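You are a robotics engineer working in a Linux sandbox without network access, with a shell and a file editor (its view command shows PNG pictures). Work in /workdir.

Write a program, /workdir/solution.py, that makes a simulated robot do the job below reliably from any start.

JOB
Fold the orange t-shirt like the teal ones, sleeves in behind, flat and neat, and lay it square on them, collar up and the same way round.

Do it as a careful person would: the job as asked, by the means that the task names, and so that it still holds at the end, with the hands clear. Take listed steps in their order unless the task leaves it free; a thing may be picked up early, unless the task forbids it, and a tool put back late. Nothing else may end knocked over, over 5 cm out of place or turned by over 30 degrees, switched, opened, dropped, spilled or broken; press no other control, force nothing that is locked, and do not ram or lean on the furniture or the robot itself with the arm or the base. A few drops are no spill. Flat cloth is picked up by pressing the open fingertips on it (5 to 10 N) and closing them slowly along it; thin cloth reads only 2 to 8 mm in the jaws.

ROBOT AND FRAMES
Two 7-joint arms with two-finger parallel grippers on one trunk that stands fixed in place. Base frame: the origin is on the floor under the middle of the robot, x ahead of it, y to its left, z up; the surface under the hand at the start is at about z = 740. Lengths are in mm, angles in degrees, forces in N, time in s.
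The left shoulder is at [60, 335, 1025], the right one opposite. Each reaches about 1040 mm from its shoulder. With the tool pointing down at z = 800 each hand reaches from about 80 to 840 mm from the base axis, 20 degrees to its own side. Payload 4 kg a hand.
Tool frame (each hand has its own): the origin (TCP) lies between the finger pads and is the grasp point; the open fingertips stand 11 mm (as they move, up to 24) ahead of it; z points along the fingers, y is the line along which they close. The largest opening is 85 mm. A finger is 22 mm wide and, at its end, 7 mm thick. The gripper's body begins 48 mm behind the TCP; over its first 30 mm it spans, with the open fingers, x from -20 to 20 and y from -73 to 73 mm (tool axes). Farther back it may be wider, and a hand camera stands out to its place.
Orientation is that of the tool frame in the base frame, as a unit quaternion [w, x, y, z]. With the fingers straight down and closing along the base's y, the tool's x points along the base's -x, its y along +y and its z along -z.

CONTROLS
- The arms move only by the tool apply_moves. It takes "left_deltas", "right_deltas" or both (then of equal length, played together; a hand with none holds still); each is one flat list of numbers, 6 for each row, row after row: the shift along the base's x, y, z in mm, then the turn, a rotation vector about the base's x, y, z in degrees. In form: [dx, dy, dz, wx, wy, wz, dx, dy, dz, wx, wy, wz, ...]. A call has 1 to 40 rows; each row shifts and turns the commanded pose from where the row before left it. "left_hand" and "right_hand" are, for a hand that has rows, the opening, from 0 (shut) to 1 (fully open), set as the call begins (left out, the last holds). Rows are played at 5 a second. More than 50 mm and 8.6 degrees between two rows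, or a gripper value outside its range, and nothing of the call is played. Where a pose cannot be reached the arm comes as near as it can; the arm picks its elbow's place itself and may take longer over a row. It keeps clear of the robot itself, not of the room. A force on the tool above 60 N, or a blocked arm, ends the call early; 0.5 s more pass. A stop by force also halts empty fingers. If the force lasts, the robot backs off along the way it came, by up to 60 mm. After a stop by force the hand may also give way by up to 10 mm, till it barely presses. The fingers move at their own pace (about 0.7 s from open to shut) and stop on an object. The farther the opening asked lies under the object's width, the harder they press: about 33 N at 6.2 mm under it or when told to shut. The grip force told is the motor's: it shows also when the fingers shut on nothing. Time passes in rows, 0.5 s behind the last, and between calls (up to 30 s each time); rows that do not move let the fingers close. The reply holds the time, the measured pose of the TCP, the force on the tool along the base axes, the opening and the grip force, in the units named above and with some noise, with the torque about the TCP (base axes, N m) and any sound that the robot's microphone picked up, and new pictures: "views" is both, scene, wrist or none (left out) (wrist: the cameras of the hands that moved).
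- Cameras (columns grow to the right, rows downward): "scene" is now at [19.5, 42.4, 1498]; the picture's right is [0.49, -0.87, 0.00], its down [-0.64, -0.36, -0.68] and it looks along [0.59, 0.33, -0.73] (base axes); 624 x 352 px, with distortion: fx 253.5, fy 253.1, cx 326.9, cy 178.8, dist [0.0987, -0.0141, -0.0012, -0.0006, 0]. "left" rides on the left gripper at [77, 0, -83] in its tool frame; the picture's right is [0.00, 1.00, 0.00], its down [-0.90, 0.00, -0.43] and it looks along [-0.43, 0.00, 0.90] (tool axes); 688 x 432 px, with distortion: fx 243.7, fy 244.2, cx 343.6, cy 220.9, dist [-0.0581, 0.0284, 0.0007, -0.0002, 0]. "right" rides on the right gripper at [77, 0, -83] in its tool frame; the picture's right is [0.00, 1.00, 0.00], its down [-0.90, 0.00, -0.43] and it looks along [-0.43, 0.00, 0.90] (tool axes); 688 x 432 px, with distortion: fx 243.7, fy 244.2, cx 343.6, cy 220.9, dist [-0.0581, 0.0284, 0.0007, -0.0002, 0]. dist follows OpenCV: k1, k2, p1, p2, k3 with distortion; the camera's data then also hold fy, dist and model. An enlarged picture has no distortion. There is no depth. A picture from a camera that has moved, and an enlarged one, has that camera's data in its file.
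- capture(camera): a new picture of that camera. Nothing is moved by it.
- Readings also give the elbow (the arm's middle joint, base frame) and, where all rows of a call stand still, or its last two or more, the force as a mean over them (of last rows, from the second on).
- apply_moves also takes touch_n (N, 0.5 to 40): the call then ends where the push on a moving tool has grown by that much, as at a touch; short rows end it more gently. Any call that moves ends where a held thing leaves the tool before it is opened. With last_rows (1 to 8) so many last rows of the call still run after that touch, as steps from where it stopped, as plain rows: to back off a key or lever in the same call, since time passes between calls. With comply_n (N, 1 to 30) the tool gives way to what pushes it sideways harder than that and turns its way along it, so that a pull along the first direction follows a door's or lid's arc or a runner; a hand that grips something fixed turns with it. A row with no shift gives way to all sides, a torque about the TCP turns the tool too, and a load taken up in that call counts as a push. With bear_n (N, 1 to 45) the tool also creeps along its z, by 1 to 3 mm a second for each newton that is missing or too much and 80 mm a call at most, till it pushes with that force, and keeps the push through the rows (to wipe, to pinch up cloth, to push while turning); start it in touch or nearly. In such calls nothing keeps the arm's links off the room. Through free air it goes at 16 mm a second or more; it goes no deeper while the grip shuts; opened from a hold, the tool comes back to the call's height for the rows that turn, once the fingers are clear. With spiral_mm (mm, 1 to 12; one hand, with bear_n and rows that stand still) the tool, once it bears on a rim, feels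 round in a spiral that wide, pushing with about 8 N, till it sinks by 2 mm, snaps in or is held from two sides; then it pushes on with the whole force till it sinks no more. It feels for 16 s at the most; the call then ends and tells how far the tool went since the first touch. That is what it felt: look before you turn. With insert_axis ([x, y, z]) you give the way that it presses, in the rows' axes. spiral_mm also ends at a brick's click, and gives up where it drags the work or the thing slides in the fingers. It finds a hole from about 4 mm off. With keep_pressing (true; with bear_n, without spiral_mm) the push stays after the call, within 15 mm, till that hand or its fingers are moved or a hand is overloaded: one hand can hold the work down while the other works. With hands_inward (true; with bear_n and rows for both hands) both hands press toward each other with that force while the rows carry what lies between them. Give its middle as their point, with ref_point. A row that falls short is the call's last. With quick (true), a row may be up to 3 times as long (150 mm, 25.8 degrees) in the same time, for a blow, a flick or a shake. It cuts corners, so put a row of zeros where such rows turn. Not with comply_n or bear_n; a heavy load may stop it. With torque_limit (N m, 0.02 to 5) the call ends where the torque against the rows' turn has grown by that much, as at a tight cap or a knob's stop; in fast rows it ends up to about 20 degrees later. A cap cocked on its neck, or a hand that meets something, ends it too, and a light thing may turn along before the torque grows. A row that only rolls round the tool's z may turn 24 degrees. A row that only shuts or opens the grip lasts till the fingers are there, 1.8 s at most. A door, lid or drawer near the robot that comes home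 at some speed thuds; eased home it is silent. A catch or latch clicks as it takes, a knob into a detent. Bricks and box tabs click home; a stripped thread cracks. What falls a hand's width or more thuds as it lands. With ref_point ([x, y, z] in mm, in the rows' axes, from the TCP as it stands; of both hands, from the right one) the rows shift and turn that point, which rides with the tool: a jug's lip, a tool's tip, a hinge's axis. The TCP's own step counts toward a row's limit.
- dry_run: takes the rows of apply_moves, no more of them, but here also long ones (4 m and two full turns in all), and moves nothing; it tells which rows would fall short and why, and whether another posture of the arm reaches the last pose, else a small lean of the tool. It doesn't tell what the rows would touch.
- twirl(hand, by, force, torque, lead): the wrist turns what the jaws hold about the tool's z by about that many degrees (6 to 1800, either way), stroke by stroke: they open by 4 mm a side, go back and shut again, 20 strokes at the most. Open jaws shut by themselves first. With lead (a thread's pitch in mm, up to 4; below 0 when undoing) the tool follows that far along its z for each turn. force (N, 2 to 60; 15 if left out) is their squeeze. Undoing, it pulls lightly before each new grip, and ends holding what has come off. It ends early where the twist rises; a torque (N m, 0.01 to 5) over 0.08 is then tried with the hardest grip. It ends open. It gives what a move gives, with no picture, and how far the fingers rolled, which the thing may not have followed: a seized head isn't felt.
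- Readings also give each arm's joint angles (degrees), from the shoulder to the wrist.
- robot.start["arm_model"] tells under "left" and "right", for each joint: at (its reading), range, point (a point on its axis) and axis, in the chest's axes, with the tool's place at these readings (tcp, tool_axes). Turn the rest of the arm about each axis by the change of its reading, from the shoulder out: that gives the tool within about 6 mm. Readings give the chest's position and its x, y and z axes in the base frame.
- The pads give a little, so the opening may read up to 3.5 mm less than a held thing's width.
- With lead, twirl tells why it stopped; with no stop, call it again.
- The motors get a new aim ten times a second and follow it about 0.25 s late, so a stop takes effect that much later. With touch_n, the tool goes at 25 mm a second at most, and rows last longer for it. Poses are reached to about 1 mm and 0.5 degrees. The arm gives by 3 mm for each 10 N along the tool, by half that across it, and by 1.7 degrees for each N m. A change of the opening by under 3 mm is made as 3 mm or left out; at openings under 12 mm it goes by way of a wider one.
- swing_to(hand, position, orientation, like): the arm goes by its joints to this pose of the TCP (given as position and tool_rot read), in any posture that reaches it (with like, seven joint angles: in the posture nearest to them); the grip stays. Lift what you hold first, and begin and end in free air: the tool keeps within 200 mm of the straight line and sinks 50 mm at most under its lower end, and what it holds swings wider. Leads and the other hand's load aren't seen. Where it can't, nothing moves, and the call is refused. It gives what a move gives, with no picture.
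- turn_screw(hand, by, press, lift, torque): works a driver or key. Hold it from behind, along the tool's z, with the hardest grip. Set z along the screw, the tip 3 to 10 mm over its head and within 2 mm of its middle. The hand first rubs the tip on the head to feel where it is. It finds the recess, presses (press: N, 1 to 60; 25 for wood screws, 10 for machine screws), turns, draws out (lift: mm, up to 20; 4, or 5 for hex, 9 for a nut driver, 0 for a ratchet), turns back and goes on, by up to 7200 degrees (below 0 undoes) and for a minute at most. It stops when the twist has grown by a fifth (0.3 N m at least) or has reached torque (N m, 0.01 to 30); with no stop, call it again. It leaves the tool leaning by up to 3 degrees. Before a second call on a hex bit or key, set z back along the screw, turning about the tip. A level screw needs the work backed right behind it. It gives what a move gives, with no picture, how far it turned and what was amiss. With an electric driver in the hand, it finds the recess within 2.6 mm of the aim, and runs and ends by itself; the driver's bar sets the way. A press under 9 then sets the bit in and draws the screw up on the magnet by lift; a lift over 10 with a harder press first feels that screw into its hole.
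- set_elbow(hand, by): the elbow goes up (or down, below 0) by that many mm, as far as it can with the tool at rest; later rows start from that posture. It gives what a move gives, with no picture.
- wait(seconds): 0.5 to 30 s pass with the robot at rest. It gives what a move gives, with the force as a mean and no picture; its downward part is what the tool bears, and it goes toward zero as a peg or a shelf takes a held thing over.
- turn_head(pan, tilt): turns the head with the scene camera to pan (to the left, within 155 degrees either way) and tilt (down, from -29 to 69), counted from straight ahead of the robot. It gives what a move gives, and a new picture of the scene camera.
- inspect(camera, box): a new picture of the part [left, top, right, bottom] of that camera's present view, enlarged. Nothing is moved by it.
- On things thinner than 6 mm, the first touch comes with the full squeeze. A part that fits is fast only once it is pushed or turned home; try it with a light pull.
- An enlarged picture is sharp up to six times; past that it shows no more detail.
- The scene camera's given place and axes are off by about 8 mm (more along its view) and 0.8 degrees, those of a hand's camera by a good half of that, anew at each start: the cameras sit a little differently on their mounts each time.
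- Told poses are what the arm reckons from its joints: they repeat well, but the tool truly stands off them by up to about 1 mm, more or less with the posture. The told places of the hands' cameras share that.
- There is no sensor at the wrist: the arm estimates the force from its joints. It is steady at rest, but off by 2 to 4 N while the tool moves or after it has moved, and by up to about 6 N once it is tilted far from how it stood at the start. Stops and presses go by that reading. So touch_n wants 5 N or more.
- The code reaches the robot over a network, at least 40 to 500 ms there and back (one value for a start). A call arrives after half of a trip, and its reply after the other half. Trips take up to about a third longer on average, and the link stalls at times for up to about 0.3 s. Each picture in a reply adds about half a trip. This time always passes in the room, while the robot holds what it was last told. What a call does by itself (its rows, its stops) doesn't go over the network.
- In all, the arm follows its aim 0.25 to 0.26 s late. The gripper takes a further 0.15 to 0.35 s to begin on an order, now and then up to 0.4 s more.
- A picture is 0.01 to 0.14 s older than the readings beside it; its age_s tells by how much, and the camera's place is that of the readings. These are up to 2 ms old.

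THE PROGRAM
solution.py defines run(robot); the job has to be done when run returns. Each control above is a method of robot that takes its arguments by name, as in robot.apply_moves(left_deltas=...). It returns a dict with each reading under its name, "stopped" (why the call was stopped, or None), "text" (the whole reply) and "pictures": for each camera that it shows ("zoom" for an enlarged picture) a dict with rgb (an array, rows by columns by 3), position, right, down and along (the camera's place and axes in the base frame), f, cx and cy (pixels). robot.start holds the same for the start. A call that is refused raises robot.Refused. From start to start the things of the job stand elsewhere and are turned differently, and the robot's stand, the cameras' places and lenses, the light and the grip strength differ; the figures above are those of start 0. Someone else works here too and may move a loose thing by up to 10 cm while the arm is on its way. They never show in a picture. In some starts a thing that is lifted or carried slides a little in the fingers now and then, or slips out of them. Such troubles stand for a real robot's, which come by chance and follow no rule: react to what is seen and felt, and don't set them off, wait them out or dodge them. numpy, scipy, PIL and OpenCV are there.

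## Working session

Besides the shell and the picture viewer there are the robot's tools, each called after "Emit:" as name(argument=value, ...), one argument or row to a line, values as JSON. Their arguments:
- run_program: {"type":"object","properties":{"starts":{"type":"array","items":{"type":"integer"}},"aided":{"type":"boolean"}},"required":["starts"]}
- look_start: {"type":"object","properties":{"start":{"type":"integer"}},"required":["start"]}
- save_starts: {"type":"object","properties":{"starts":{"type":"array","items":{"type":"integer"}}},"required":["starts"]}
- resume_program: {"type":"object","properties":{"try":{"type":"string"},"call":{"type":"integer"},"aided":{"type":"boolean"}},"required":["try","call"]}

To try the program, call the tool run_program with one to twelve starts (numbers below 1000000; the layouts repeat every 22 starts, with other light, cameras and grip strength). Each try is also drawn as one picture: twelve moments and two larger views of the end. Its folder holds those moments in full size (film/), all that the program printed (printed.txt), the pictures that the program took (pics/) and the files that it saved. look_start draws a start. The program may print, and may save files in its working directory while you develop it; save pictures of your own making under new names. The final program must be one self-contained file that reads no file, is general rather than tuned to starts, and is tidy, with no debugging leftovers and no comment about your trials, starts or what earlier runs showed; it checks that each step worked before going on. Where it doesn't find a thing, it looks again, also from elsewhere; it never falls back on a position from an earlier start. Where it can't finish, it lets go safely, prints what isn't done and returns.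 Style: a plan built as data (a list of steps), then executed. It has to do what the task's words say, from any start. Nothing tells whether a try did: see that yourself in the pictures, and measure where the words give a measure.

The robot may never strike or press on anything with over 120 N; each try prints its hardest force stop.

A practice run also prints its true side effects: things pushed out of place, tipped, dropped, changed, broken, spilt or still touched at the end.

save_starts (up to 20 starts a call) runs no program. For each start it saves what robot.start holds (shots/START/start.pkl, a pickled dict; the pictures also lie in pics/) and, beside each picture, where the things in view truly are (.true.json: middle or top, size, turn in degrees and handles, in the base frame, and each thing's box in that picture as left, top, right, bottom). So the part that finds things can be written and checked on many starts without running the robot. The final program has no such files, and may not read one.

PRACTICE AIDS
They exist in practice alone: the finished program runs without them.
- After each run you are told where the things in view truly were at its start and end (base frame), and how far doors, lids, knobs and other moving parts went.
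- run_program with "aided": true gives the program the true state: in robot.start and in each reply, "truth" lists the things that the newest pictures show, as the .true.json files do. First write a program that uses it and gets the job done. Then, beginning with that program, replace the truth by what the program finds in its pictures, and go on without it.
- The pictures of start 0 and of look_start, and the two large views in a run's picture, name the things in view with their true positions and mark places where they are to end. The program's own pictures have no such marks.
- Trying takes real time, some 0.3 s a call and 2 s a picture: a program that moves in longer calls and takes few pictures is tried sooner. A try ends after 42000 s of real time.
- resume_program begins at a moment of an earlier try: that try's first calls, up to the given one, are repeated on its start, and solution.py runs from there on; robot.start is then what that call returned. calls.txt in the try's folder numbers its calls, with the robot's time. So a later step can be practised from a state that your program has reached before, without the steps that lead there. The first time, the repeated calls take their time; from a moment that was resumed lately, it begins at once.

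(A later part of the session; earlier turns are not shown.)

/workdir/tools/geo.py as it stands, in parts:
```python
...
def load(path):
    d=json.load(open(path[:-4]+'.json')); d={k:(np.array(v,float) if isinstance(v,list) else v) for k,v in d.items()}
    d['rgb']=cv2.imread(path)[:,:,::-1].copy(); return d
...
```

```bash
cd /workdir && cat tools/mock.py tools/off.py tools/build.sh tools/rows.py tools/ends.py; ls; ls tries | tail -30
```

```text
import sys,os,types,pickle,numpy as np,cv2
from scipy.spatial.transform import Rotation as R
S=types.ModuleType('S'); sys.modules['S']=S
exec(compile(open('/workdir/solution.py').read(),'/workdir/solution.py','exec'),S.__dict__)
os.makedirs('/tmp/mock',exist_ok=True); os.chdir('/tmp/mock'); os.system('rm -f log.txt *.pkl')
import json
class Mock:
    class Refused(Exception): pass
    def __init__(s,k,table):
        s.d=pickle.load(open(f'/workdir/shots/{k}/start.pkl','rb')); s.pics=s.d['pictures']
        import glob
        T=[]
        for f in glob.glob(f'/workdir/shots/{k}/pics/*.true.json'):
            t=json.load(open(f)); T+=t if isinstance(t,list) else t['things']
        teal=[t for t in T if 'teal' in t['name']][0]; o=[t for t in T if 'orange' in t['name']][0]
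        s.table=S.Box(np.array(table,float),0,np.array([1200.,700])); s.pile=S.Box(np.array(teal['centre'][:2],float),teal['yaw']+90,np.array([189.,229]))
        c=np.array(o['own_corners']); s.set('survey',S.Frame(np.array(o['centre'][:2],float),float(S.heading(c[2]-c[3]))-26)); s.yaw={h:S.Arms(types.SimpleNamespace(start=s.d)).pose(h)[3] for h in S.HANDS}
        s.start=s.reply(['scene','left','right'])
    def set(s,step,F,side=1):
        poly={'survey':[(40,-115),(110,-20),(60,70),(-70,95),(-100,-50)],'trail':[(0,-230),(140,70),(40,250),(-70,200)],'open':np.minimum(S.SHIRT,[999,335])*[1,-1]+[0,165],'hem':S.SHIRT-[0,215],'first':(np.maximum(S.SHIRT,[-85,0])-[65,210])*[side,1],'second':np.clip(S.SHIRT,[-85,0],[85,999])-[0,215],
              'side':[(-95,-215),(152,-215),(152,50),(230,130),(60,215),(-95,200)],'half':[(-95,-110),(95,-110),(95,110),(-95,110)],'carry':[(-95,-110),(95,-110),(95,110),(-95,110)]}[step]
        s.poly=F.world(poly); s.print=F.world(np.array([(-45,-30),(45,-30),(45,30),(-45,30)])*(0.5 if step=='survey' else 0.05 if step=='open' else 1)+{'survey':(-40,-35),'hem':(0,83),'first':(-65*side,88),'second':(0,83)}.get(step,(0,-25))); s.own=s.poly[[0,-1,3,-4]] if len(poly)>8 else s.poly[[1,2,3,0]]
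    def render(s,cam):
        p=dict(s.pics[cam])
        if cam!='scene':
            w,x,y,z=s.d[cam+'_tool_rot']; r=R.from_quat([x,y,z,w])
            p.update(position=np.array(s.d[cam+'_position'])+r.apply([77,0,-83]),right=r.apply([0,1,0]),down=r.apply([-.903,0,-.43]),along=r.apply([-.43,0,.903]))
        v=S.View(cam,p,np.zeros(6)); im=np.full(p['rgb'].shape,70,np.uint8)
        for poly,z,c in((s.table.corners(),740,(220,220,220)),(s.pile.corners(),770,(50,120,130)),(s.pile.world([(-45,-60),(45,-60),(45,10),(-45,10)]),782,(60,80,150)),(s.poly,744,(200,140,30)),(s.print,744,(60,80,150))):
            cv2.fillPoly(im,[np.int32(v.project(S.along_outline(poly,10),z))],c)
        p['rgb']=im; return p
    def reply(s,cams,stopped=None):
        return dict(s.d,pictures={c:s.render(c) for c in cams},stopped=stopped,truth=[dict(name='orange',own_corners=s.own.round().tolist())])
    def turn_head(s,pan,tilt):
        r=R.from_euler('yz',[tilt,pan],degrees=True); s.pics['scene'].update(right=r.apply([0,-1,0]),down=r.apply([0,0,-1]),along=r.apply([1,0,0])); return s.reply(['scene'])
    def capture(s,camera): return s.reply([camera])
    def inspect(s,camera,box): r=s.reply([camera]); r['pictures']={'zoom':r['pictures'][camera]}; return r
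    def swing_to(s,**k): return s.reply([])
    def set_elbow(s,hand,by): return s.reply([])
    def wait(s,seconds): return s.reply([])
    def apply_moves(s,views=None,quick=False,**kw):
        s.d=dict(s.d); hs=[h for h in S.HANDS if h+'_deltas' in kw]; json.dumps(kw)
        for h in hs:
            rows=np.array(kw[h+'_deltas']).reshape(-1,6); k=3 if quick else 1
            assert 1<=len(rows)<=40 and S.length(rows[:,:3]).max()<=50*k and S.length(rows[:,3:]).max()<=8.6*k,rows
            if 'touch_n' in kw: rows=rows[:3]
            w,x,y,z=s.d[h+'_tool_rot']; r=R.from_quat([x,y,z,w])
            for row in rows:
                r=R.from_rotvec(row[3:],degrees=True)*r; a=r.apply([0,0,1]); lean=np.degrees(np.arccos(np.clip(-a[2],-1,1)))*S.unit(S.heading(a))
                s.yaw[h]+=S.wrap(S.heading((S.leaning(lean).inv()*r).apply([1,0,0]))-s.yaw[h])
            q=r.as_quat(); s.d[h+'_tool_rot']=[q[3],*q[:3]]; p=s.d[h+'_position']=np.array(s.d[h+'_position'])+rows[:,:3].sum(0)
            e,wr,easy=S.posture(h,p+24*a,lean); s.d[h+'_elbow']=e; j7=S.SIDE[h]*(S.heading(wr-e)-s.yaw[h]); s.d[h+'_joint angles']=[0]*6+[j7]
            if S.length(wr-S.SHOULDER[h])>725 or abs(j7)>165: print('   uneasy',S.STEP,h,p,lean,j7)
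            if h+'_hand' in kw: assert 0<=kw[h+'_hand']<=1; s.d[h+'_gripper_width']=round(max(85*kw[h+'_hand'],3))
        s.d['t']=round(s.d['t']+len(rows)/5+.8,1)
        return s.reply({None:[],'none':[],'scene':['scene'],'wrist':hs,'both':['scene']+hs}[views])
_las=S.Job.look_at_shirt
def las(job,near=None,distance=530,yaw=None):
    if near is not None: job.robot.r.set(S.STEP[0],S.Frame(near,job.frame.angle if job.folded else SITE[0]),-job.folded[0] if job.folded else 1)
    return _las(job,near,distance,yaw)
S.Job.look_at_shirt=las
_lk=S.Job.look
def lk(job,colour,*a,**k):
    if S.STEP[0]=='carry' and colour=='orange': job.robot.r.set('carry',job.pile)
    return _lk(job,colour,*a,**k)
S.Job.look=lk
SITE=[0]; _bs=S.laying_site
def bs(*a):
    r=_bs(*a); SITE[0]=r[0].angle; return r
S.laying_site=bs
TABLES={0:(650,350),1:(550,-250),2:(550,-50),3:(650,-350),16:(650,-350),6:(600,-100),7:(600,-100),9:(700,-100),18:(700,-100),11:(550,-400),13:(550,50),15:(550,50),20:(550,-300),4:(550,50),5:(600,-100),8:(600,-100),10:(550,-50),12:(600,-100),14:(550,-250),17:(550,-100),19:(600,0),21:(600,-100)}
if __name__=='__main__':
    for k in map(int,sys.argv[1:]):
        print('start',k); S.run(Mock(k,TABLES[k]))
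import sys,glob,time,os,json,pickle
sys.path.insert(0,'/workdir/tools')
from geo import load
from mont import mont
import types
S=types.ModuleType('S'); sys.modules['S']=S
exec(compile(''.join(open(f).read() for f in sorted(glob.glob('/workdir/src/[a-w]_*.py'))),'/workdir/view/all.py','exec'),S.__dict__)
open('/workdir/view/all.py','w').write(''.join(open(f).read() for f in sorted(glob.glob('/workdir/src/[a-w]_*.py'))))
globals().update({k:v for k,v in S.__dict__.items() if not k.startswith('__')})
np.set_printoptions(precision=1,suppress=True,linewidth=200)
def V(p,m=None,cam=None):
    cam=cam or p[:-4].split('_')[-1]
    return View(cam,load(p),np.zeros(6) if m is None else m[cam])
def show(s,z=744,half=330,scale=1.0,frame=None,marks=(),tips=True,outline=True,angle=0,centre=None,polys=(),gain=1.0):
    """ortho picture of a sighting; `angle` (base heading) is up"""
    F=Frame(np.array(s.centre if centre is None else centre,float),angle); res=2/scale
    st=np.arange(-half,half,res); xy=F.world(np.stack(np.meshgrid(st,-st),-1))
    im=np.ascontiguousarray(np.clip(s.view.sample(s.view.rgb,xy,z)*gain,0,255).astype(np.uint8)[:,:,::-1])
    px=lambda p:np.int32(np.round((F.local(p)*[1,-1]+half)/res))
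    if outline: cv2.polylines(im,[px(s.outline)],True,(255,0,0),1)
    if tips:
        for t in s.tips():
            cv2.line(im,tuple(px(t.place)),tuple(px(t.place+22*unit(t.inward))),(0,0,0),1); cv2.putText(im,'%d'%(100*t.cover),tuple(px(t.place-18*unit(t.inward))+[-8,4]),0,0.35,(0,0,0),1)
    if frame is not None: cv2.polylines(im,[px(frame.world(S.SHIRT))],True,(0,160,0),1)
    for p in polys: cv2.polylines(im,[px(p)],True,(255,0,255),1)
    for k,m in enumerate(marks): cv2.circle(im,tuple(px(np.array(m[:2]))),3,[(0,0,255),(0,0,255),(255,0,255),(255,0,255),(0,255,0)][k%5],-1)
    return im
#!/bin/sh
# build.sh dev | final
cd /workdir
if [ "$1" = final ]; then cat src/[a-w]_*.py > solution.py; else cat src/[a-z]_*.py > solution.py; fi
python3 -m py_compile solution.py && wc -l solution.py
"""one row of looks per run"""
exec(open('/workdir/tools/looks.py').read().split("if __name__")[0])
import argparse
a=argparse.ArgumentParser(); a.add_argument('run'); a.add_argument('starts',nargs='*'); a.add_argument('-s',type=float,default=0.8); a.add_argument('-c',type=int,default=8)
a=a.parse_args(); ims=[];L=[]
for d in [f'{a.run}_start{k}' for k in a.starts] or sorted((os.path.basename(p) for p in glob.glob(f'/workdir/runs/{a.run}_*')),key=lambda d:int(d.split('start')[1])):
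    for r in recs(d)[1:]:
        s=Sighting(r['zview'],'orange',r['near']); t=r['truth']
        ims.append(show(s,half=290,scale=a.s,marks=t['own_corners'] if t else (),outline=False,tips=False,gain=1.15,centre=Box.around(s.outline).origin)); L.append(d.split('start')[1]+' '+r['path'][-6:-4]+' '+r['step'][:12])
    while len(ims)%a.c: ims.append(np.zeros((2,2,3),np.uint8)); L.append('')
mont(ims,a.c,'/workdir/view/a.png',1,L)
"""last look of each run over the pile"""
exec(open('/workdir/tools/looks.py').read().split("if __name__")[0])
ims=[];L=[]
for d in sorted((os.path.basename(p) for a in sys.argv[1:] for p in glob.glob(f'/workdir/runs/{a}*')),key=lambda d:int(d.split('start')[1])):
  for r in recs(d):
    T=Box(np.array(r['pile'][0]),r['pile'][1],np.array([189,229.]))
    if T.outside(r['near'])>0: continue
    s=Sighting(r['zview'],'orange',r['near'],792); o=T.local(s.outline); b=Box.around(s.outline)
    print(d,r['path'][-6:-4],o.min(0),o.max(0),'size',np.sort(b.size),'turn %.0f fill %.2f'%(wrap(b.angle-T.angle,90),s.area/b.size.prod()),'print',len(s.print),T.local(s.print.mean(0)) if len(s.print) else '',r['truth'] and r['truth']['top_z'])
    ims.append(show(s,792,150,2.2,angle=T.angle,centre=T.origin,polys=[T.corners()],tips=False,outline=False,gain=1.25)); L.append(d.split('start')[1]+' '+r['path'][-6:-4])
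mont(ims,min(6,len(ims)),'/workdir/view/b.png',1,L)
__pycache__
pics
runs
shots
solution.py
src
start0
tools
viewls: cannot access 'tries': No such file or directory
```

```bash
cd /workdir && ls runs | tr '\n' ' '; cat tools/looks.py; python3 tools/ends.py 014; python3 tools/rows.py 014 4 5 15 2 -s 0.9 -c 7
```

```text
002_start1 004_start2 005_start12 005_start2 006_start2 007_start2 008_start0 008_start1 008_start11 008_start13 008_start15 008_start16 008_start18 008_start20 008_start3 008_start6 008_start7 008_start9 009_start1 009_start13 009_start2 009_start4 009_start5 009_start6 010_start2 011_start4 012_start1 012_start13 012_start2 012_start4 012_start5 012_start6 013_start2 014_start10 014_start12 014_start13 014_start15 014_start17 014_start19 014_start2 014_start21 014_start4 014_start5 014_start6 014_start8 exec(open('/workdir/tools/off.py').read())
def rec(p):
    r=pickle.load(open(p,'rb')); r['path']=p
    r['zview']=r['zoom'] and View(r['cam'],r['zoom'],r['mounts'][r['cam']])
    return r
def recs(d,colour='orange'):
    return [r for r in map(rec,sorted(glob.glob(f'/workdir/runs/{d}/look*.pkl'))) if r['colour']==colour]
if __name__=='__main__':
    import argparse
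    a=argparse.ArgumentParser(); a.add_argument('runs',nargs='+'); a.add_argument('-c',type=int,default=6); a.add_argument('-s',type=float,default=1.0); a.add_argument('-H',type=int,default=300); a.add_argument('-o',default=''); a.add_argument('-p',action='store_true')
    a=a.parse_args(); ims=[];L=[]
    for d in a.runs:
        for r in recs(d):
            if a.o and not any(r['step'].startswith(o) for o in a.o.split(',')) or not a.o and r['step']=='survey': continue
            s=Sighting(r['zview'] or r['view'],'orange',r['near']); t=r['truth']
            ims.append(show(s,half=a.H,scale=a.s,marks=t['own_corners'] if t else (),outline=False,tips=not a.p,gain=1.15,centre=Box.around(s.outline).origin)); L.append(r['path'].split('/')[-2].replace('start','')+' '+r['path'][-6:-4]+' '+r['step'][:12])
    mont(ims,a.c,'/workdir/view/a.png',1,L)
014_start4 07 [ -94.9 -123. ] [104.  100.9] size [198.8 223.4] turn 0 fill 0.90 print 1129 [ 12.  -36.4] 826.0
014_start5 07 [-100.6 -114.7] [113.2 108.1] size [213.7 222.8] turn -0 fill 0.87 print 1140 [  1.9 -25.1] 821.0
014_start15 07 [ -87.2 -117. ] [105.5 105.5] size [192.6 222.6] turn -1 fill 0.86 print 1007 [ 15.6 -27.8] 820.0
014_start19 08 [ -92.5 -110.9] [ 92.7 111.7] size [163.6 217. ] turn -8 fill 0.91 print 806 [ -0.1 -23.3] 826.0
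```

View /workdir/view/a.png

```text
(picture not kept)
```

View /workdir/view/b.png

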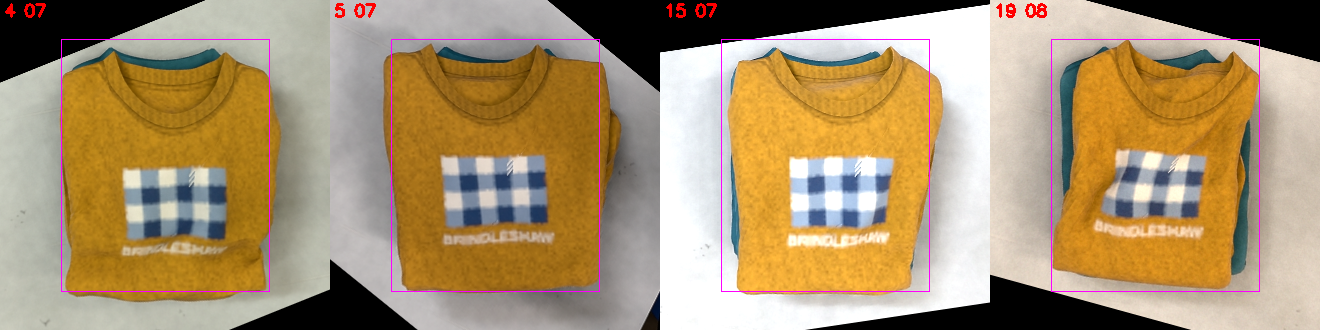

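```bash
cd /workdir && for k in 17 13; do echo "--- $k"; grep -v "^LOOK" runs/014_start$k/log.txt | tail -32 | cut -c1-260; done; echo; grep -A22 "== carry" runs/014_start5/log.txt | cut -c1-230
```

```text
--- 17
CHECK [-1, 1] 8 1079 [ 10. 308.]
== carry
carry Frame(origin=array([504.8, 157.1]), angle=60.45045429223285) {'left': array([ -54.5, -113. ]), 'right': array([  54.5, -113. ])} -53.16299110406146
pinch cost 1.8226165936655472
#59 [3270s t=159.1] mv11 l:[402,85,70,-30,3,-2] F[0,-2,0] w85.2 j3=-20 r:[496,33,74,-30,-21,12] F[0,-1,1] w84.7 j3=20 
drift [-4.  0.] 0.0
#60 [3283s t=161.0] mv3 l:[402,85,7,-30,4,-2] F[0,0,2] w60.5 j3=-14 r:[497,31,10,-29,-21,12] F[1,-1,1] w60.0 j3=18 
#61 [3309s t=162.2] mv2 bear_n l:[402,86,4,-30,3,-2] F[0,0,2] w60.5 j3=-14 r:[496,33,7,-30,-21,12] F[2,-1,1] w60.0 j3=18 
#62 [3494s t=168.0] mv1 bear_n l:[402,85,5,-29,4,-2] F[2,-2,7] w5.3 j3=-14 r:[496,34,7,-30,-21,12] F[2,-1,6] w6.0 j3=18 
#63 [3583s t=171.2] mv10 l:[405,84,278,-30,7,-4] F[1,-2,-1] w5.3 j3=-25 r:[492,34,278,-30,-21,12] F[0,0,0] w6.0 j3=18 
#64 [3728s t=176.4] mv18 l:[525,-395,281,-82,20,-32] F[0,-3,1] w5.3 j3=-31 r:[537,-492,282,-82,-3,24] F[0,-1,0] w5.3 j3=35 
pile drift [0. 0.] 0.0
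#65 [3853s t=180.5] mv15 l:[336,-419,109,-83,23,-13] F[0,-1,0] w5.3 j3=-17 r:[338,-517,97,-83,17,26] F[0,0,1] w5.3 j3=35  left hand out of rea: row 13 (row 13: the arm would meet the other arm; short by 17.0 mm and 2.0 degre
Traceback (most recent call last):
  File "solution.py", line 1261, in run
    step("carry" if P["family"] == 1 else "half", P["last"], job)
    ~~~~^^^^^^^^^^^^^^^^^^^^^^^^^^^^^^^^^^^^^^^^^^^^^^^^^^^^^^^^^
  File "solution.py", line 1113, in step
    STEP[0] = name; log("==", name); return f(*a)
                                            ~^^^^
  File "solution.py", line 1193, in T7
    carry(job, box, places, 0, P["opening"], [(k, 0, 60, 0, 0), (k, 0, 280, 0, 0)],
    ~~~~~^^^^^^^^^^^^^^^^^^^^^^^^^^^^^^^^^^^^^^^^^^^^^^^^^^^^^^^^^^^^^^^^^^^^^^^^^^
  File "solution.py", line 1183, in carry
    arms.move(in_step(*(station(1, *(np.array(s, float) + [0, 0, top, 0, 0])) for s in down[1:])), pace=pace * 0.8, views="wrist")
    ~~~~~~~~~^^^^^^^^^^^^^^^^^^^^^^^^^^^^^^^^^^^^^^^^^^^^^^^^^^^^^^^^^^^^^^^^^^^^^^^^^^^^^^^^^^^^^^^^^^^^^^^^^^^^^^^^^^^^^^^^^^^^^
  File "solution.py", line 703, in move
    raise Setback(f"the {hand} hand fell short")
<run_path>.Setback: the left hand fell short

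--- 13
CHECK [-1, 1] 10 1000 [  7.4 305.2]
== carry
carry Frame(origin=array([435.3,  73.1]), angle=135.0574397137966) {'left': array([ -64., -113.]), 'right': array([  64., -113.])} -135.0574397137966
pinch cost 1.0358633222529052
#60 [3194s t=165.2] mv13 l:[386,13,125,58,6,7] F[0,1,1] w85.1 j3=-24 r:[604,45,128,44,2,-3] F[0,-1,-4] w84.7 j3=-64 stopped in row 11 (left hand): the arm was blocked (arm near the other arm); the commanded pose is now the measured one left hand out of rea: ro
Traceback (most recent call last):
  File "solution.py", line 1261, in run
    step("carry" if P["family"] == 1 else "half", P["last"], job)
    ~~~~^^^^^^^^^^^^^^^^^^^^^^^^^^^^^^^^^^^^^^^^^^^^^^^^^^^^^^^^^
  File "solution.py", line 1113, in step
    STEP[0] = name; log("==", name); return f(*a)
                                            ~^^^^
  File "solution.py", line 1193, in T7
    carry(job, box, places, 0, P["opening"], [(k, 0, 60, 0, 0), (k, 0, 280, 0, 0)],
    ~~~~~^^^^^^^^^^^^^^^^^^^^^^^^^^^^^^^^^^^^^^^^^^^^^^^^^^^^^^^^^^^^^^^^^^^^^^^^^^
  File "solution.py", line 1173, in carry
    poses = job.take({h: Pinch(box.world(g), box.angle + closing * np.sign(g[0]), 8, [(pile.world(g), turn)], heel=heel) for h, g in grips.items()}, opening, thickness, force=force)
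  File "solution.py", line 896, in take
    self.go({hand: shifted(hand, pose, up=hover) for hand, pose in poses.items()}, also, views="wrist")
    ~~~~~~~^^^^^^^^^^^^^^^^^^^^^^^^^^^^^^^^^^^^^^^^^^^^^^^^^^^^^^^^^^^^^^^^^^^^^^^^^^^^^^^^^^^^^^^^^^^^
  File "solution.py", line 851, in go
    self.arms.travel(poses, **options)
    ~~~~~~~~~~~~~~~~^^^^^^^^^^^^^^^^^^
  File "solution.py", line 717, in travel
    self.move(in_step(first, rolled, midway, last, poses, poses), pace=2.5, opening=FULL_OPENING, **options)
    ~~~~~~~~~^^^^^^^^^^^^^^^^^^^^^^^^^^^^^^^^^^^^^^^^^^^^^^^^^^^^^^^^^^^^^^^^^^^^^^^^^^^^^^^^^^^^^^^^^^^^^^^
  File "solution.py", line 700, in move
    raise Setback(f"a move was stopped: {self.reading['stopped']}")
<run_path>.Setback: a move was stopped: stopped in row 11 (left hand): the arm was blocked (arm near the other arm); the commanded pose is now the measured one


== carry
carry Frame(origin=array([586.7, 127.6]), angle=60.15250195166135) {'left': array([ -56.5, -113. ]), 'right': array([  56.5, -113. ])} -33.58797253271604
pinch cost 1.0996563961172372
#59 [3247s t=150.9] mv11 l:[482,58,74,-30,10,-6] F[0,0,0] w85.2 j3=-24 r:[580,2,73,-29,-14,8] F[0,1,2] w84.8 j3=-7 
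drift [0. 0.] 0.0
#60 [3268s t=153.0] mv3 l:[481,58,8,-30,10,-6] F[0,-2,0] w44.8 j3=-17 r:[579,2,9,-30,-14,8] F[0,0,1] w44.4 j3=-6 
#61 [3294s t=154.1] mv2 bear_n l:[483,57,4,-30,11,-6] F[0,-1,5] w44.8 j3=-17 r:[579,2,4,-30,-14,8] F[0,-1,4] w44.8 j3=-6 
#62 [3394s t=157.1] mv1 bear_n l:[486,56,6,-30,11,-6] F[2,-1,7] w6.8 j3=-16 r:[579,3,6,-30,-14,8] F[0,-1,7] w6.4 j3=-7 
#63 [3490s t=160.1] mv10 l:[478,58,274,-30,10,-6] F[0,-1,0] w6.8 j3=-34 r:[579,1,275,-30,-8,12] F[1,0,2] w6.0 j3=-7 
#64 [3601s t=164.3] mv15 l:[664,-333,282,-63,28,-36] F[1,0,0] w6.8 j3=-36 r:[713,-435,283,-63,8,16] F[-1,1,1] w6.0 j3=-2 
pile drift [-4.  0.] 0.0
#65 [3766s t=169.2] mv15 l:[459,-436,57,-64,28,-20] F[0,0,2] w6.8 j3=-16 r:[509,-536,55,-63,15,26] F[0,1,5] w6.0 j3=-12 
#66 [3845s t=171.4] mv1 l:[458,-436,56,-64,28,-20] F[-2,-1,-1] w29.6 j3=-16 r:[510,-536,55,-63,15,26] F[0,2,2] w30.0 j3=-12 
#67 [3874s t=172.7] mv2 l:[445,-427,129,-64,28,-20] F[1,0,-1] w29.6 j3=-19 r:[502,-549,130,-63,15,25] F[1,1,2] w30.0 j3=-11 
#68 [3885s t=177.2] mv12 l:[380,350,300,2,0,0] F[1,-1,-1] w84.8 j3=-8 r:[518,-436,300,-12,0,0] F[1,0,0] w85.2 j3=-32 
#69 [3887s t=None] capture  
#70 [3890s t=178.8] mv3 l:[380,350,300,2,0,0] F[0,0,-2] w84.8 j3=-8 r:[520,-442,340,-13,0,0] F[1,1,-1] w85.2 j3=-34 
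#71 [3892s t=None] capture  
#72 [3893s t=None] inspect   1.94 times; it has a: 
LOOK 7 orange [ 563.  -449.7] 41404.0 1135 {'name': 'orange t-shirt', 'centre': [552.0, -449.0, 798.0], 'corners': [[430.0, -425.0, 800.0], [515.0, -568.0, 804.0], [688.0, -488.0, 793.0], [606.0, -317.0, 806.0]], 'top_z': 821.0, '
```

```bash
cd /workdir && python3 -c "
import pickle,numpy as np
d=pickle.load(open('shots/0/start.pkl','rb'))
m=d['arm_model']
for h in m: print(h,m[h])
print(list(d))
"; ls runs/014_start17; tail -5 runs/014_start17/calls.txt | cut -c1-400
```

```text
left {'at': [4.39, 13.28, 45.02, 83.51, -9.52, 87.11, -139.7], 'range': [[-175.0, 175.0], [-126.0, 126.0], [-175.0, 175.0], [2.0, 145.0], [-175.0, 175.0], [-117.0, 117.0], [-175.0, 175.0]], 'point': [[60.0, 330.0, -128.4], [60.4, 335.4, 0.0], [109.1, 338.0, 204.8], [161.3, 329.5, 408.5], [324.0, 459.4, 396.7], [404.7, 527.8, 391.3], [405.0, 527.2, 223.8]], 'axis': [[0.0, 0.0, -1.0], [0.0765, 0.9971, 0.0], [0.229, -0.0176, 0.9733], [-0.6323, 0.7575, 0.1625], [0.7612, 0.6465, -0.0514], [-0.6474, 0.7621, -0.0027], [0.0011, -0.0026, -1.0]], 'slides': [False, False, False, False, False, False, False], 'tcp': [405.2, 526.8, 81.8], 'tool_axes': [[-1.0, -0.0009, -0.0011], [-0.0009, 1.0, -0.0026], [0.0011, -0.0026, -1.0]]}
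right {'at': [47.41, 37.63, 1.95, 48.7, -1.21, 93.73, 134.1], 'range': [[-175.0, 175.0], [-126.0, 126.0], [-175.0, 175.0], [2.0, 145.0], [-175.0, 175.0], [-117.0, 117.0], [-175.0, 175.0]], 'point': [[60.0, -330.0, -128.4], [64.0, -333.6, 0.0], [155.6, -243.4, 166.6], [238.0, -144.4, 333.1], [378.0, 9.6, 346.3], [451.4, 85.6, 353.1], [451.1, 85.7, 185.7]], 'axis': [[0.0, 0.0, 1.0], [-0.7362, 0.6768, 0.0], [-0.4132, -0.4495, -0.7919], [-0.7176, 0.6962, -0.0207], [-0.6939, -0.7172, -0.0641], [-0.7187, 0.6954, 0.0004], [0.0009, 0.0004, 1.0]], 'slides': [False, False, False, False, False, False, False], 'tcp': [451.0, 85.6, 43.6], 'tool_axes': [[-1.0, -0.0007, 0.0009], [-0.0007, 1.0, -0.0004], [-0.0009, -0.0004, -1.0]]}
['stopped', 'text', 't', 'left_position', 'left_tool_rot', 'left_contact_force', 'left_torque', 'left_gripper_width', 'left_grasp_force', 'left_joint angles', 'left_elbow', 'right_position', 'right_tool_rot', 'right_contact_force', 'right_torque', 'right_gripper_width', 'right_grasp_force', 'right_joint angles', 'right_elbow', 'chest position', 'chest axes', 'head pan, tilt', 'pictures', 'arm_model']
calls.txt
film
film.png
log.txt
look01.pkl
look02.pkl
look03.pkl
look04.pkl
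look05.pkl
look06.pkl
pics
printed.txt
solution.py
61 162.2 s apply_moves
62 168.0 s apply_moves
63 171.2 s apply_moves
64 176.4 s apply_moves
65 180.5 s apply_moves
```

```bash
cd /workdir && grep -h -B1 "set_elbow" runs/*/log.txt | cut -c1-250 | head -40; echo; grep -h -B1 "swing_to" runs/014*/log.txt | cut -c1-200 | head -30
```

```text
#10 [32s t=15.1] mv10 r:[395,-286,140,147,0,0] F[-3,0,0] w85.1 j3=-102 
#11 [39s t=18.8] set_elbow r:[395,-286,140,147,0,0] F[-1,2,2] w85.1 j3=-25 
--
#10 [30s t=13.4] mv11 l:[410,67,140,-178,0,0] F[0,1,-1] w85.1 j3=83 
#11 [33s t=15.4] set_elbow l:[410,67,141,-177,0,0] F[2,1,0] w85.1 j3=116  left hand out of rea: row 1
--
#47 [1226s t=105.3] mv11 l:[590,80,70,-148,0,0] F[0,1,0] w84.7 j3=-66 r:[345,239,70,-72,0,0] F[-1,0,0] w85.1 j3=25 
#48 [1230s t=108.2] set_elbow l:[590,80,71,-148,0,0] F[0,1,-2] w84.7 j3=-16 

#45 [2687s t=126.1] mv9 l:[512,48,427,45,4,-4] F[-2,2,0] w85.1 j3=35 r:[380,-350,300,-3,0,0] F[0,-2,0] w85.1 j3=-61 
#46 [2697s t=128.8] swing_to r:[380,-350,300,-3,0,0] F[1,-2,-1] w85.1 j3=-29 
--
#33 [2114s t=86.6] mv13 l:[379,74,520,0,8,-8] F[1,0,0] w85.1 j3=-61 r:[381,-351,300,-3,0,0] F[0,1,-2] w85.1 j3=63 
#34 [2124s t=90.0] swing_to l:[379,74,520,0,8,-8] F[-2,1,-2] w85.1 j3=-4 
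#35 [2138s t=94.8] swing_to r:[381,-350,300,-2,0,0] F[-1,-1,-2] w85.1 j3=-16 
--
#4 [40s t=9.7] mv4 l:[380,349,300,3,0,0] F[1,2,-2] w85.1 j3=107 r:[415,-267,330,11,0,0] F[2,1,2] w85.1 j3=14 
#5 [61s t=16.7] swing_to l:[380,349,301,3,0,0] F[0,2,0] w85.1 j3=98 
--
#8 [70s t=19.1] mv5 l:[456,126,379,-27,0,0] F[2,1,0] w85.1 j3=104 r:[380,-350,300,-3,0,0] F[-1,1,1] w85.1 j3=20 
#9 [90s t=25.9] swing_to l:[456,126,379,-28,0,0] F[2,1,0] w85.1 j3=0 
--
#70 [3803s t=178.9] mv13 l:[380,350,300,2,0,0] F[0,1,-2] w85.1 j3=17 r:[394,-270,300,11,0,0] F[-2,0,2] w85.1 j3=-66 
#71 [3809s t=181.5] swing_to r:[393,-270,300,11,0,0] F[-2,-1,1] w85.1 j3=-25 
--
#4 [35s t=10.5] mv4 l:[380,350,301,3,0,0] F[-1,0,1] w85.3 j3=108 r:[528,-350,330,-2,0,0] F[0,-1,-2] w85.3 j3=5 
#5 [56s t=17.5] swing_to l:[380,350,301,2,0,0] F[1,1,-1] w85.3 j3=94 
--
#8 [67s t=20.7] mv6 l:[380,349,300,3,0,0] F[0,1,0] w85.3 j3=93 r:[565,-84,378,29,0,4] F[0,-1,-2] w85.3 j3=-5 
#9 [87s t=26.8] swing_to l:[379,350,300,3,0,0] F[0,2,-1] w85.3 j3=-18 
```

```bash
cd /workdir && grep -v "^LOOK" runs/014_start4/log.txt | cut -c1-200
```

```text
{'last': <function T7 at 0x7f55b255d080>, 'w': (80, 88), 'family': 1, 'inset': 34, 'opening': 60, 'force': 10, 'sx': 1.0, 'taut': 4, 'open1': 32, 'tilt1': 35, 'sweep1': 10, 'y': 0, 'vinset': 5, 'valon
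== survey
#1 [6s t=1.2] turn_head  
#2 [20s t=4.1] mv8 l:[430,330,386,-90,0,0] F[1,3,0] w85.1 j3=104 r:[430,-330,386,90,0,0] F[0,0,0] w85.1 j3=19 
#3 [32s t=6.9] mv7 l:[476,381,437,0,15,0] F[2,3,-1] w85.1 j3=113 r:[476,-379,437,0,15,0] F[-1,1,3] w85.1 j3=24 
#4 [40s t=9.7] mv4 l:[380,349,300,3,0,0] F[1,2,-2] w85.1 j3=107 r:[415,-267,330,11,0,0] F[2,1,2] w85.1 j3=14 
#5 [61s t=16.7] swing_to l:[380,349,301,3,0,0] F[0,2,0] w85.1 j3=98 
#6 [63s t=None] capture  
#7 [64s t=None] inspect   2.25 times; it has a: 
#8 [70s t=19.1] mv5 l:[456,126,379,-27,0,0] F[2,1,0] w85.1 j3=104 r:[380,-350,300,-3,0,0] F[-1,1,1] w85.1 j3=20 
#9 [90s t=25.9] swing_to l:[456,126,379,-28,0,0] F[2,1,0] w85.1 j3=0 
#10 [92s t=None] capture  
#11 [93s t=None] inspect   3.24 times; it has a: 
Box(origin=array([549.3,  50.2]), angle=np.float64(0.0016103887340185637), size=array([1201.8,  700.2])) Box(origin=array([ 442.1, -259.8]), angle=-10.9163818359375, size=array([183.4, 224.3]))
FIT None []
== open
site Frame(origin=array([330.3, 220.1]), angle=-15.0) 0 0.44444444444444436
pinch cost 2.343447794993682
#12 [109s t=30.0] mv10 l:[568,182,141,37,-3,-3] F[1,1,0] w85.1 j3=32 r:[405,67,140,-8,0,0] F[-1,0,2] w85.1 j3=-4 
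drift [0. 0.] 0.0
#13 [154s t=32.1] mv4 l:[566,182,4,37,-3,-2] F[2,1,-1] w30.0 j3=28 r:[405,67,4,-8,0,0] F[-1,0,2] w30.0 j3=-4 
#14 [195s t=33.1] mv2 bear_n l:[569,181,2,36,-3,-3] F[0,0,10] w30.5 j3=28 r:[405,67,1,-7,0,0] F[0,1,6] w30.0 j3=-4 
#15 [517s t=38.7] mv1 bear_n l:[570,181,3,36,-3,-3] F[2,2,6] w3.1 j3=28 r:[405,68,2,-7,0,0] F[-1,-1,7] w3.6 j3=-3 
#16 [662s t=41.8] mv9 l:[581,210,369,56,0,0] F[1,2,-1] w3.1 j3=40 r:[458,30,371,12,0,0] F[-1,-1,2] w3.6 j3=-8 
#17 [923s t=47.4] mv30 touch_n l:[648,304,369,56,0,0] F[2,0,-2] w3.1 j3=36 r:[391,-65,372,12,0,0] F[2,2,2] w3.6 j3=-9 stopped in row 25 (right hand): the force on the tool changed by as much as was as
#18 [1068s t=50.6] mv8 l:[784,330,375,77,24,0] F[2,0,-2] w3.1 j3=38 r:[668,-103,376,32,12,8] F[0,2,1] w3.6 j3=-9 
#19 [1247s t=54.2] mv15 l:[387,435,7,76,0,0] F[1,0,0] w3.1 j3=27 r:[273,5,7,32,0,0] F[0,2,5] w3.6 j3=-6 
#20 [1301s t=55.5] mv1 l:[387,436,7,76,0,0] F[2,1,0] w26.0 j3=27 r:[273,5,7,32,0,0] F[1,2,4] w25.5 j3=-6 
#21 [1327s t=57.2] mv2 l:[387,436,85,76,0,0] F[1,2,0] w26.0 j3=39 r:[273,5,84,32,0,0] F[-1,0,1] w25.5 j3=-8 
#22 [1336s t=60.0] mv10 l:[333,189,519,-15,12,0] F[2,1,0] w85.1 j3=-21 r:[380,-350,301,-3,0,0] F[-1,2,1] w85.1 j3=9 
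#23 [1337s t=None] capture  
#24 [1339s t=None] inspect   2.64 times; it has a: 
FIT Lie(frame=Frame(origin=array([612.2, 202.3]), angle=np.float64(171.89874166010566)), crease=Frame(origin=array([321.6, 253.4]), angle=np.float64(-13.449826237832237)), misfit=np.float64(0.16305414
CHECK [] 141 490 [ 10.3 285.7]
== hem
site Frame(origin=array([721.7,  71.8]), angle=165.0) 1 0.0
pinch cost 0.27662731289107656
#25 [1360s t=66.9] mv11 l:[615,339,69,-8,0,0] F[4,0,-1] w85.1 j3=-2 r:[575,62,70,-8,0,0] F[0,0,2] w85.1 j3=-5 
drift [0. 0.] 0.0
#26 [1383s t=68.8] mv3 l:[614,338,4,-8,0,0] F[1,0,0] w31.6 j3=-1 r:[575,62,3,-8,0,0] F[0,2,2] w31.9 j3=-4 
#27 [1409s t=69.8] mv2 bear_n l:[616,338,1,-8,0,0] F[-2,2,7] w31.9 j3=-2 r:[576,63,1,-8,0,0] F[-1,1,6] w31.9 j3=-4 
#28 [1459s t=71.2] mv1 bear_n l:[616,336,2,-8,0,0] F[1,-2,8] w3.6 j3=-1 r:[576,64,2,-8,0,0] F[-1,1,7] w2.0 j3=-4 
#29 [1593s t=75.1] mv12 l:[446,326,450,-11,4,0] F[0,1,-1] w3.1 j3=-3 r:[396,73,451,-12,4,8] F[-1,1,3] w2.0 j3=-6 
#30 [1638s t=76.9] mv26 touch_n l:[450,343,449,-12,4,0] F[0,-3,-2] w3.6 j3=-2 r:[392,56,450,-12,4,8] F[1,4,2] w2.0 j3=-6 stopped in row 6 (right hand): the force on the tool changed by as much as was 
#31 [1695s t=78.8] mv6 l:[286,340,456,-15,0,0] F[1,-4,-1] w3.6 j3=-2 r:[211,58,456,-15,0,4] F[1,4,2] w2.0 j3=-10 
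#32 [1855s t=83.0] mv17 l:[758,210,7,-15,0,-4] F[0,-1,1] w3.1 j3=-6 r:[683,-66,8,-15,0,0] F[0,4,1] w2.0 j3=-1 
#33 [1898s t=84.3] mv1 l:[758,212,7,-15,0,-4] F[1,0,0] w26.3 j3=-6 r:[684,-69,7,-15,0,0] F[-2,1,2] w26.0 j3=-1 
#34 [1927s t=85.3] mv2 l:[758,214,86,-15,4,-4] F[2,1,-2] w26.3 j3=-6 r:[684,-68,84,-15,0,0] F[0,-1,0] w26.0 j3=-1 
#35 [1939s t=89.0] mv9 l:[338,172,546,-15,16,-4] F[2,1,0] w85.1 j3=-14 r:[380,-350,301,-3,0,0] F[-1,1,1] w85.1 j3=-24 
#36 [1940s t=None] capture  
#37 [1941s t=None] inspect   2.11 times; it has a: 
FIT Lie(frame=Frame(origin=array([739.9,  74.4]), angle=165.48646696487958), crease=Frame(origin=array([505.9, -40.1]), angle=np.float64(81.0229208961469)), misfit=np.float64(0.1814355923267134)) [('h
CHECK [] 13 744 [  2.4 291.8]
== first
site Frame(origin=array([356.4, 187.8]), angle=-30.0) 0 0.5810096323670304
pinch cost 1.7769463135775496
#38 [1972s t=97.4] mv14 l:[324,95,70,-15,0,0] F[1,2,-1] w85.1 j3=-18 r:[705,0,71,159,7,-3] F[-1,0,2] w85.1 j3=-31 
drift [ 0. -4.] 0.0
#39 [1998s t=99.3] mv3 l:[324,95,3,-15,0,0] F[2,2,0] w32.5 j3=-12 r:[705,0,4,159,7,-3] F[-1,1,3] w32.5 j3=-30 
#40 [2044s t=100.9] mv2 bear_n l:[325,94,1,-15,0,0] F[0,2,12] w32.5 j3=-11 r:[706,0,2,159,7,-3] F[0,0,4] w32.5 j3=-30 
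#41 [2258s t=106.5] mv1 bear_n l:[325,94,2,-15,0,0] F[2,3,8] w2.8 j3=-12 r:[706,-1,3,159,8,-3] F[0,0,8] w5.3 j3=-29 
#42 [2362s t=109.6] mv10 l:[442,206,341,-68,0,0] F[1,1,-3] w2.8 j3=-29 r:[598,-160,341,106,0,0] F[-2,2,2] w3.1 j3=-27 
#43 [2437s t=112.0] mv9 l:[785,169,345,-121,24,-4] F[0,0,0] w2.8 j3=-31 r:[586,-174,345,53,0,0] F[-1,1,1] w3.1 j3=-17 
#44 [2541s t=115.4] mv13 l:[455,360,7,-121,8,-20] F[1,2,0] w2.5 j3=-44 r:[257,16,8,53,12,-16] F[2,-2,7] w3.1 j3=-10 
#45 [2580s t=116.6] mv1 l:[456,360,7,-121,8,-20] F[2,2,0] w25.5 j3=-44 r:[257,16,7,53,12,-16] F[0,0,3] w26.0 j3=-10 
#46 [2601s t=117.9] mv3 l:[442,375,83,-121,8,-20] F[4,1,-2] w25.5 j3=-56 r:[243,30,83,53,12,-16] F[-2,0,3] w26.0 j3=-13 
#47 [2614s t=121.7] mv14 l:[451,133,430,-30,0,0] F[1,1,-1] w85.1 j3=-26 r:[380,-351,300,-3,0,0] F[0,1,3] w85.1 j3=14 
#48 [2615s t=None] capture  
#49 [2616s t=None] inspect   2.10 times; it has a: 
CHECK [-1] 11 1001 [  3.2 302.8]
== second
pinch cost 0.204163738927197
#50 [2627s t=125.9] mv9 l:[590,274,70,60,0,0] F[2,1,-1] w85.1 j3=28 r:[390,-61,70,60,0,0] F[0,0,1] w85.1 j3=-3 
drift [-4.  0.] 0.0
#51 [2651s t=127.8] mv3 l:[591,273,3,60,0,0] F[1,0,0] w31.9 j3=27 r:[390,-61,2,60,0,0] F[-1,0,4] w32.5 j3=-3 
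#52 [2695s t=129.4] mv2 bear_n l:[590,273,1,60,0,0] F[-1,3,10] w31.9 j3=27 r:[390,-61,2,60,0,0] F[0,0,5] w31.9 j3=-3 
#53 [2856s t=135.0] mv1 bear_n l:[591,274,2,60,0,0] F[0,2,7] w3.9 j3=27 r:[390,-60,3,60,0,0] F[0,0,6] w3.6 j3=-2 
widths {'left': np.float64(175.0), 'right': np.float64(164.99999999999997)}
#54 [2932s t=137.6] mv9 l:[450,356,158,60,0,0] F[3,1,-1] w3.9 j3=35 r:[257,13,152,60,0,0] F[0,0,2] w3.6 j3=-7 
#55 [3017s t=140.5] mv10 l:[591,275,7,60,-28,16] F[-1,2,-1] w3.9 j3=30 r:[388,-63,7,60,-31,17] F[0,2,3] w3.6 j3=-16 
#56 [3059s t=141.9] mv1 l:[591,275,8,60,-28,16] F[0,1,3] w26.0 j3=30 r:[388,-63,8,60,-31,17] F[-1,1,4] w25.5 j3=-16 
#57 [3086s t=143.8] mv3 l:[613,262,81,60,-24,12] F[1,0,-3] w26.0 j3=29 r:[412,-76,79,60,-31,17] F[-1,0,2] w25.5 j3=-16 
#58 [3096s t=147.9] mv9 l:[379,178,330,-30,0,0] F[3,1,-1] w85.1 j3=-22 r:[381,-350,301,-3,0,0] F[-1,1,2] w85.1 j3=7 
#59 [3097s t=None] capture  
#60 [3098s t=None] inspect   2.16 times; it has a: 
CHECK [-1, 1] 8 1108 [  4. 308.]
== carry
carry Frame(origin=array([484.3, 244.7]), angle=59.48196244607962) {'left': array([ -54.5, -113. ]), 'right': array([  54.5, -113. ])} -70.39834428201712
pinch cost 2.5469900030615147
#61 [3108s t=152.4] mv12 l:[380,175,70,-30,0,0] F[1,2,0] w85.1 j3=-16 r:[473,119,76,-31,-24,14] F[-2,1,2] w84.8 j3=-10 
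drift [-4.  0.] 0.0
#62 [3124s t=154.0] mv3 l:[380,175,6,-30,0,0] F[0,1,-2] w59.9 j3=-11 r:[474,120,10,-31,-24,14] F[-1,0,2] w59.9 j3=-10 
#63 [3148s t=155.0] mv2 bear_n l:[380,175,-1,-31,0,0] F[2,1,9] w60.5 j3=-10 r:[473,122,5,-31,-24,14] F[0,0,3] w59.9 j3=-10 
#64 [3350s t=160.5] mv1 bear_n l:[381,174,4,-31,0,0] F[1,0,10] w7.3 j3=-11 r:[470,124,7,-30,-24,14] F[-2,-2,11] w5.9 j3=-10 
#65 [3443s t=163.3] mv10 l:[379,176,276,-30,0,0] F[2,2,-2] w6.7 j3=-19 r:[473,118,272,-31,-20,16] F[-1,0,1] w4.8 j3=-10 
#66 [3559s t=167.6] mv17 l:[587,-232,281,-101,16,-20] F[2,3,-1] w6.4 j3=-29 r:[566,-340,282,-101,5,27] F[-1,2,1] w4.8 j3=8 
pile drift [0. 0.] 0.0
#67 [3708s t=171.8] mv17 l:[362,-189,57,-101,25,-5] F[1,3,0] w6.4 j3=-10 r:[344,-295,58,-101,12,40] F[2,0,7] w4.8 j3=-1 
#68 [3764s t=173.3] mv1 l:[363,-190,56,-101,25,-5] F[2,3,-2] w30.5 j3=-10 r:[343,-295,57,-101,12,40] F[0,0,5] w30.0 j3=-1 
#69 [3794s t=174.6] mv3 l:[350,-187,131,-101,25,-5] F[0,2,-2] w30.5 j3=-14 r:[337,-316,125,-101,12,44] F[-3,1,1] w30.0 j3=4 
#70 [3803s t=178.9] mv13 l:[380,350,300,2,0,0] F[0,1,-2] w85.1 j3=17 r:[394,-270,300,11,0,0] F[-2,0,2] w85.1 j3=-66 
#71 [3809s t=181.5] swing_to r:[393,-270,300,11,0,0] F[-2,-1,1] w85.1 j3=-25 
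#72 [3810s t=None] capture  
#73 [3811s t=None] inspect   1.99 times; it has a: 
```

```bash
cd /workdir && cat tools/strips.py && python3 tools/strips.py 2>&1 | tail -40; grep -H "CHECK" runs/014_*/log.txt | sed 's/runs.014_//; s/.log.txt//' | tr '\n' ';' | cut -c1-3000
```

```text
exec(open('/workdir/tools/looks.py').read().split("if __name__")[0])
for d in sorted((os.path.basename(p) for p in glob.glob(f'/workdir/runs/{sys.argv[1]}_*')),key=lambda d:int(d.split('start')[1])):
    out=[]
    for r in recs(d):
        t=r['truth']
        if r['step'] in('hem','first') and t: out.append(f"{r['step']} h{t['top_z']-740:.0f}")
        if r['step']=='second':
            s=Sighting(r['zview'],'orange',r['near']); F=Frame(np.array(r['frame'][0]),r['frame'][1])
            try: w=[[int(F.local(s.edge(F.world((0,y)),F.angle+a))[0]) for a in (90,-90)] for y in (25,210,375)]
            except Setback: w=None
            out.append(f"strip {w} "+(f"h{t['top_z']-740:.0f} corners {F.local(np.array(t['own_corners'])[:,:2]).round().astype(int).tolist()}" if t else ''))
    print(d.split('start')[1],*out,[l.split(']',1)[1].split()[0] for l in open(f'/workdir/runs/{d}/log.txt') if l.startswith('CHECK')])
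Traceback (most recent call last):
  File "/workdir/tools/strips.py", line 2, in <module>
    for d in sorted((os.path.basename(p) for p in glob.glob(f'/workdir/runs/{sys.argv[1]}_*')),key=lambda d:int(d.split('start')[1])):
                                                                             ~~~~~~~~^^^
IndexError: list index out of range
start10:CHECK [] 118 0 None;start10:CHECK [] 86 234 [  0.7 283. ];start10:CHECK [] 24 983 [  2.9 295.7];start10:CHECK [1] 9 0 None;start10:CHECK [-1, 1] 20 0 None;start12:CHECK [] 165 0 None;start12:CHECK [] 12 781 [  8.8 294.2];start12:CHECK [1] 40 0 None;start12:CHECK [-1, 1] 18 0 None;start13:CHECK [] 139 405 [  6.7 287.9];start13:CHECK [] 24 730 [ 12.9 292. ];start13:CHECK [-1] 17 973 [ 11.7 297.2];start13:CHECK [-1, 1] 10 1000 [  7.4 305.2];start15:CHECK [] 145 356 [  9.8 281.7];start15:CHECK [] 15 717 [  8.1 292.3];start15:CHECK [-1] 11 1009 [  8.8 304.9];start15:CHECK [-1, 1] 8 1076 [ 10.  308.1];start17:CHECK [] 136 495 [  4.7 286.6];start17:CHECK [] 19 701 [ 10.3 293.5];start17:CHECK [-1] 13 953 [ 10.7 302.4];start17:CHECK [-1, 1] 8 1079 [ 10. 308.];start19:CHECK [] 144 400 [  5.7 284.1];start19:CHECK [] 16 883 [  6.1 296.4];start19:CHECK [1] 9 0 None;start19:CHECK [-1, 1] 15 0 None;start2:CHECK [] 137 511 [ -0.5 285.9];start2:CHECK [] 147 763 [-56.  208.5];start2:CHECK [] 108 0 None;start21:CHECK [] 148 381 [  5.5 281.1];start21:CHECK [] 16 919 [  0.7 294.9];start21:CHECK [1] 12 0 None;start21:CHECK [-1, 1] 26 0 None;start4:CHECK [] 141 490 [ 10.3 285.7];start4:CHECK [] 13 744 [  2.4 291.8];start4:CHECK [-1] 11 1001 [  3.2 302.8];start4:CHECK [-1, 1] 8 1108 [  4. 308.];start5:CHECK [] 150 352 [ 13.4 278. ];start5:CHECK [] 14 963 [  5.4 297.1];start5:CHECK [-1] 9 1019 [  5.1 304.4];start5:CHECK [-1, 1] 14 1109 [  1.  308.6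];start6:CHECK [] 141 499 [  6.4 283.4];start6:CHECK [] 19 757 [  7.3 293.8];start6:CHECK [-1] 35 825 [ 18.  287.7];start6:CHECK [-1, 1] 23 788 [ 14.5 298.9];start8:CHECK [] 141 552 [ -7.1 283.6];start8:CHECK [] 11 920 [  1.9 296.7];start8:CHECK [-1] 14 984 [  5.7 302.9];start8:CHECK [-1, 1] 9 1145 [  2.9 308.4];
```

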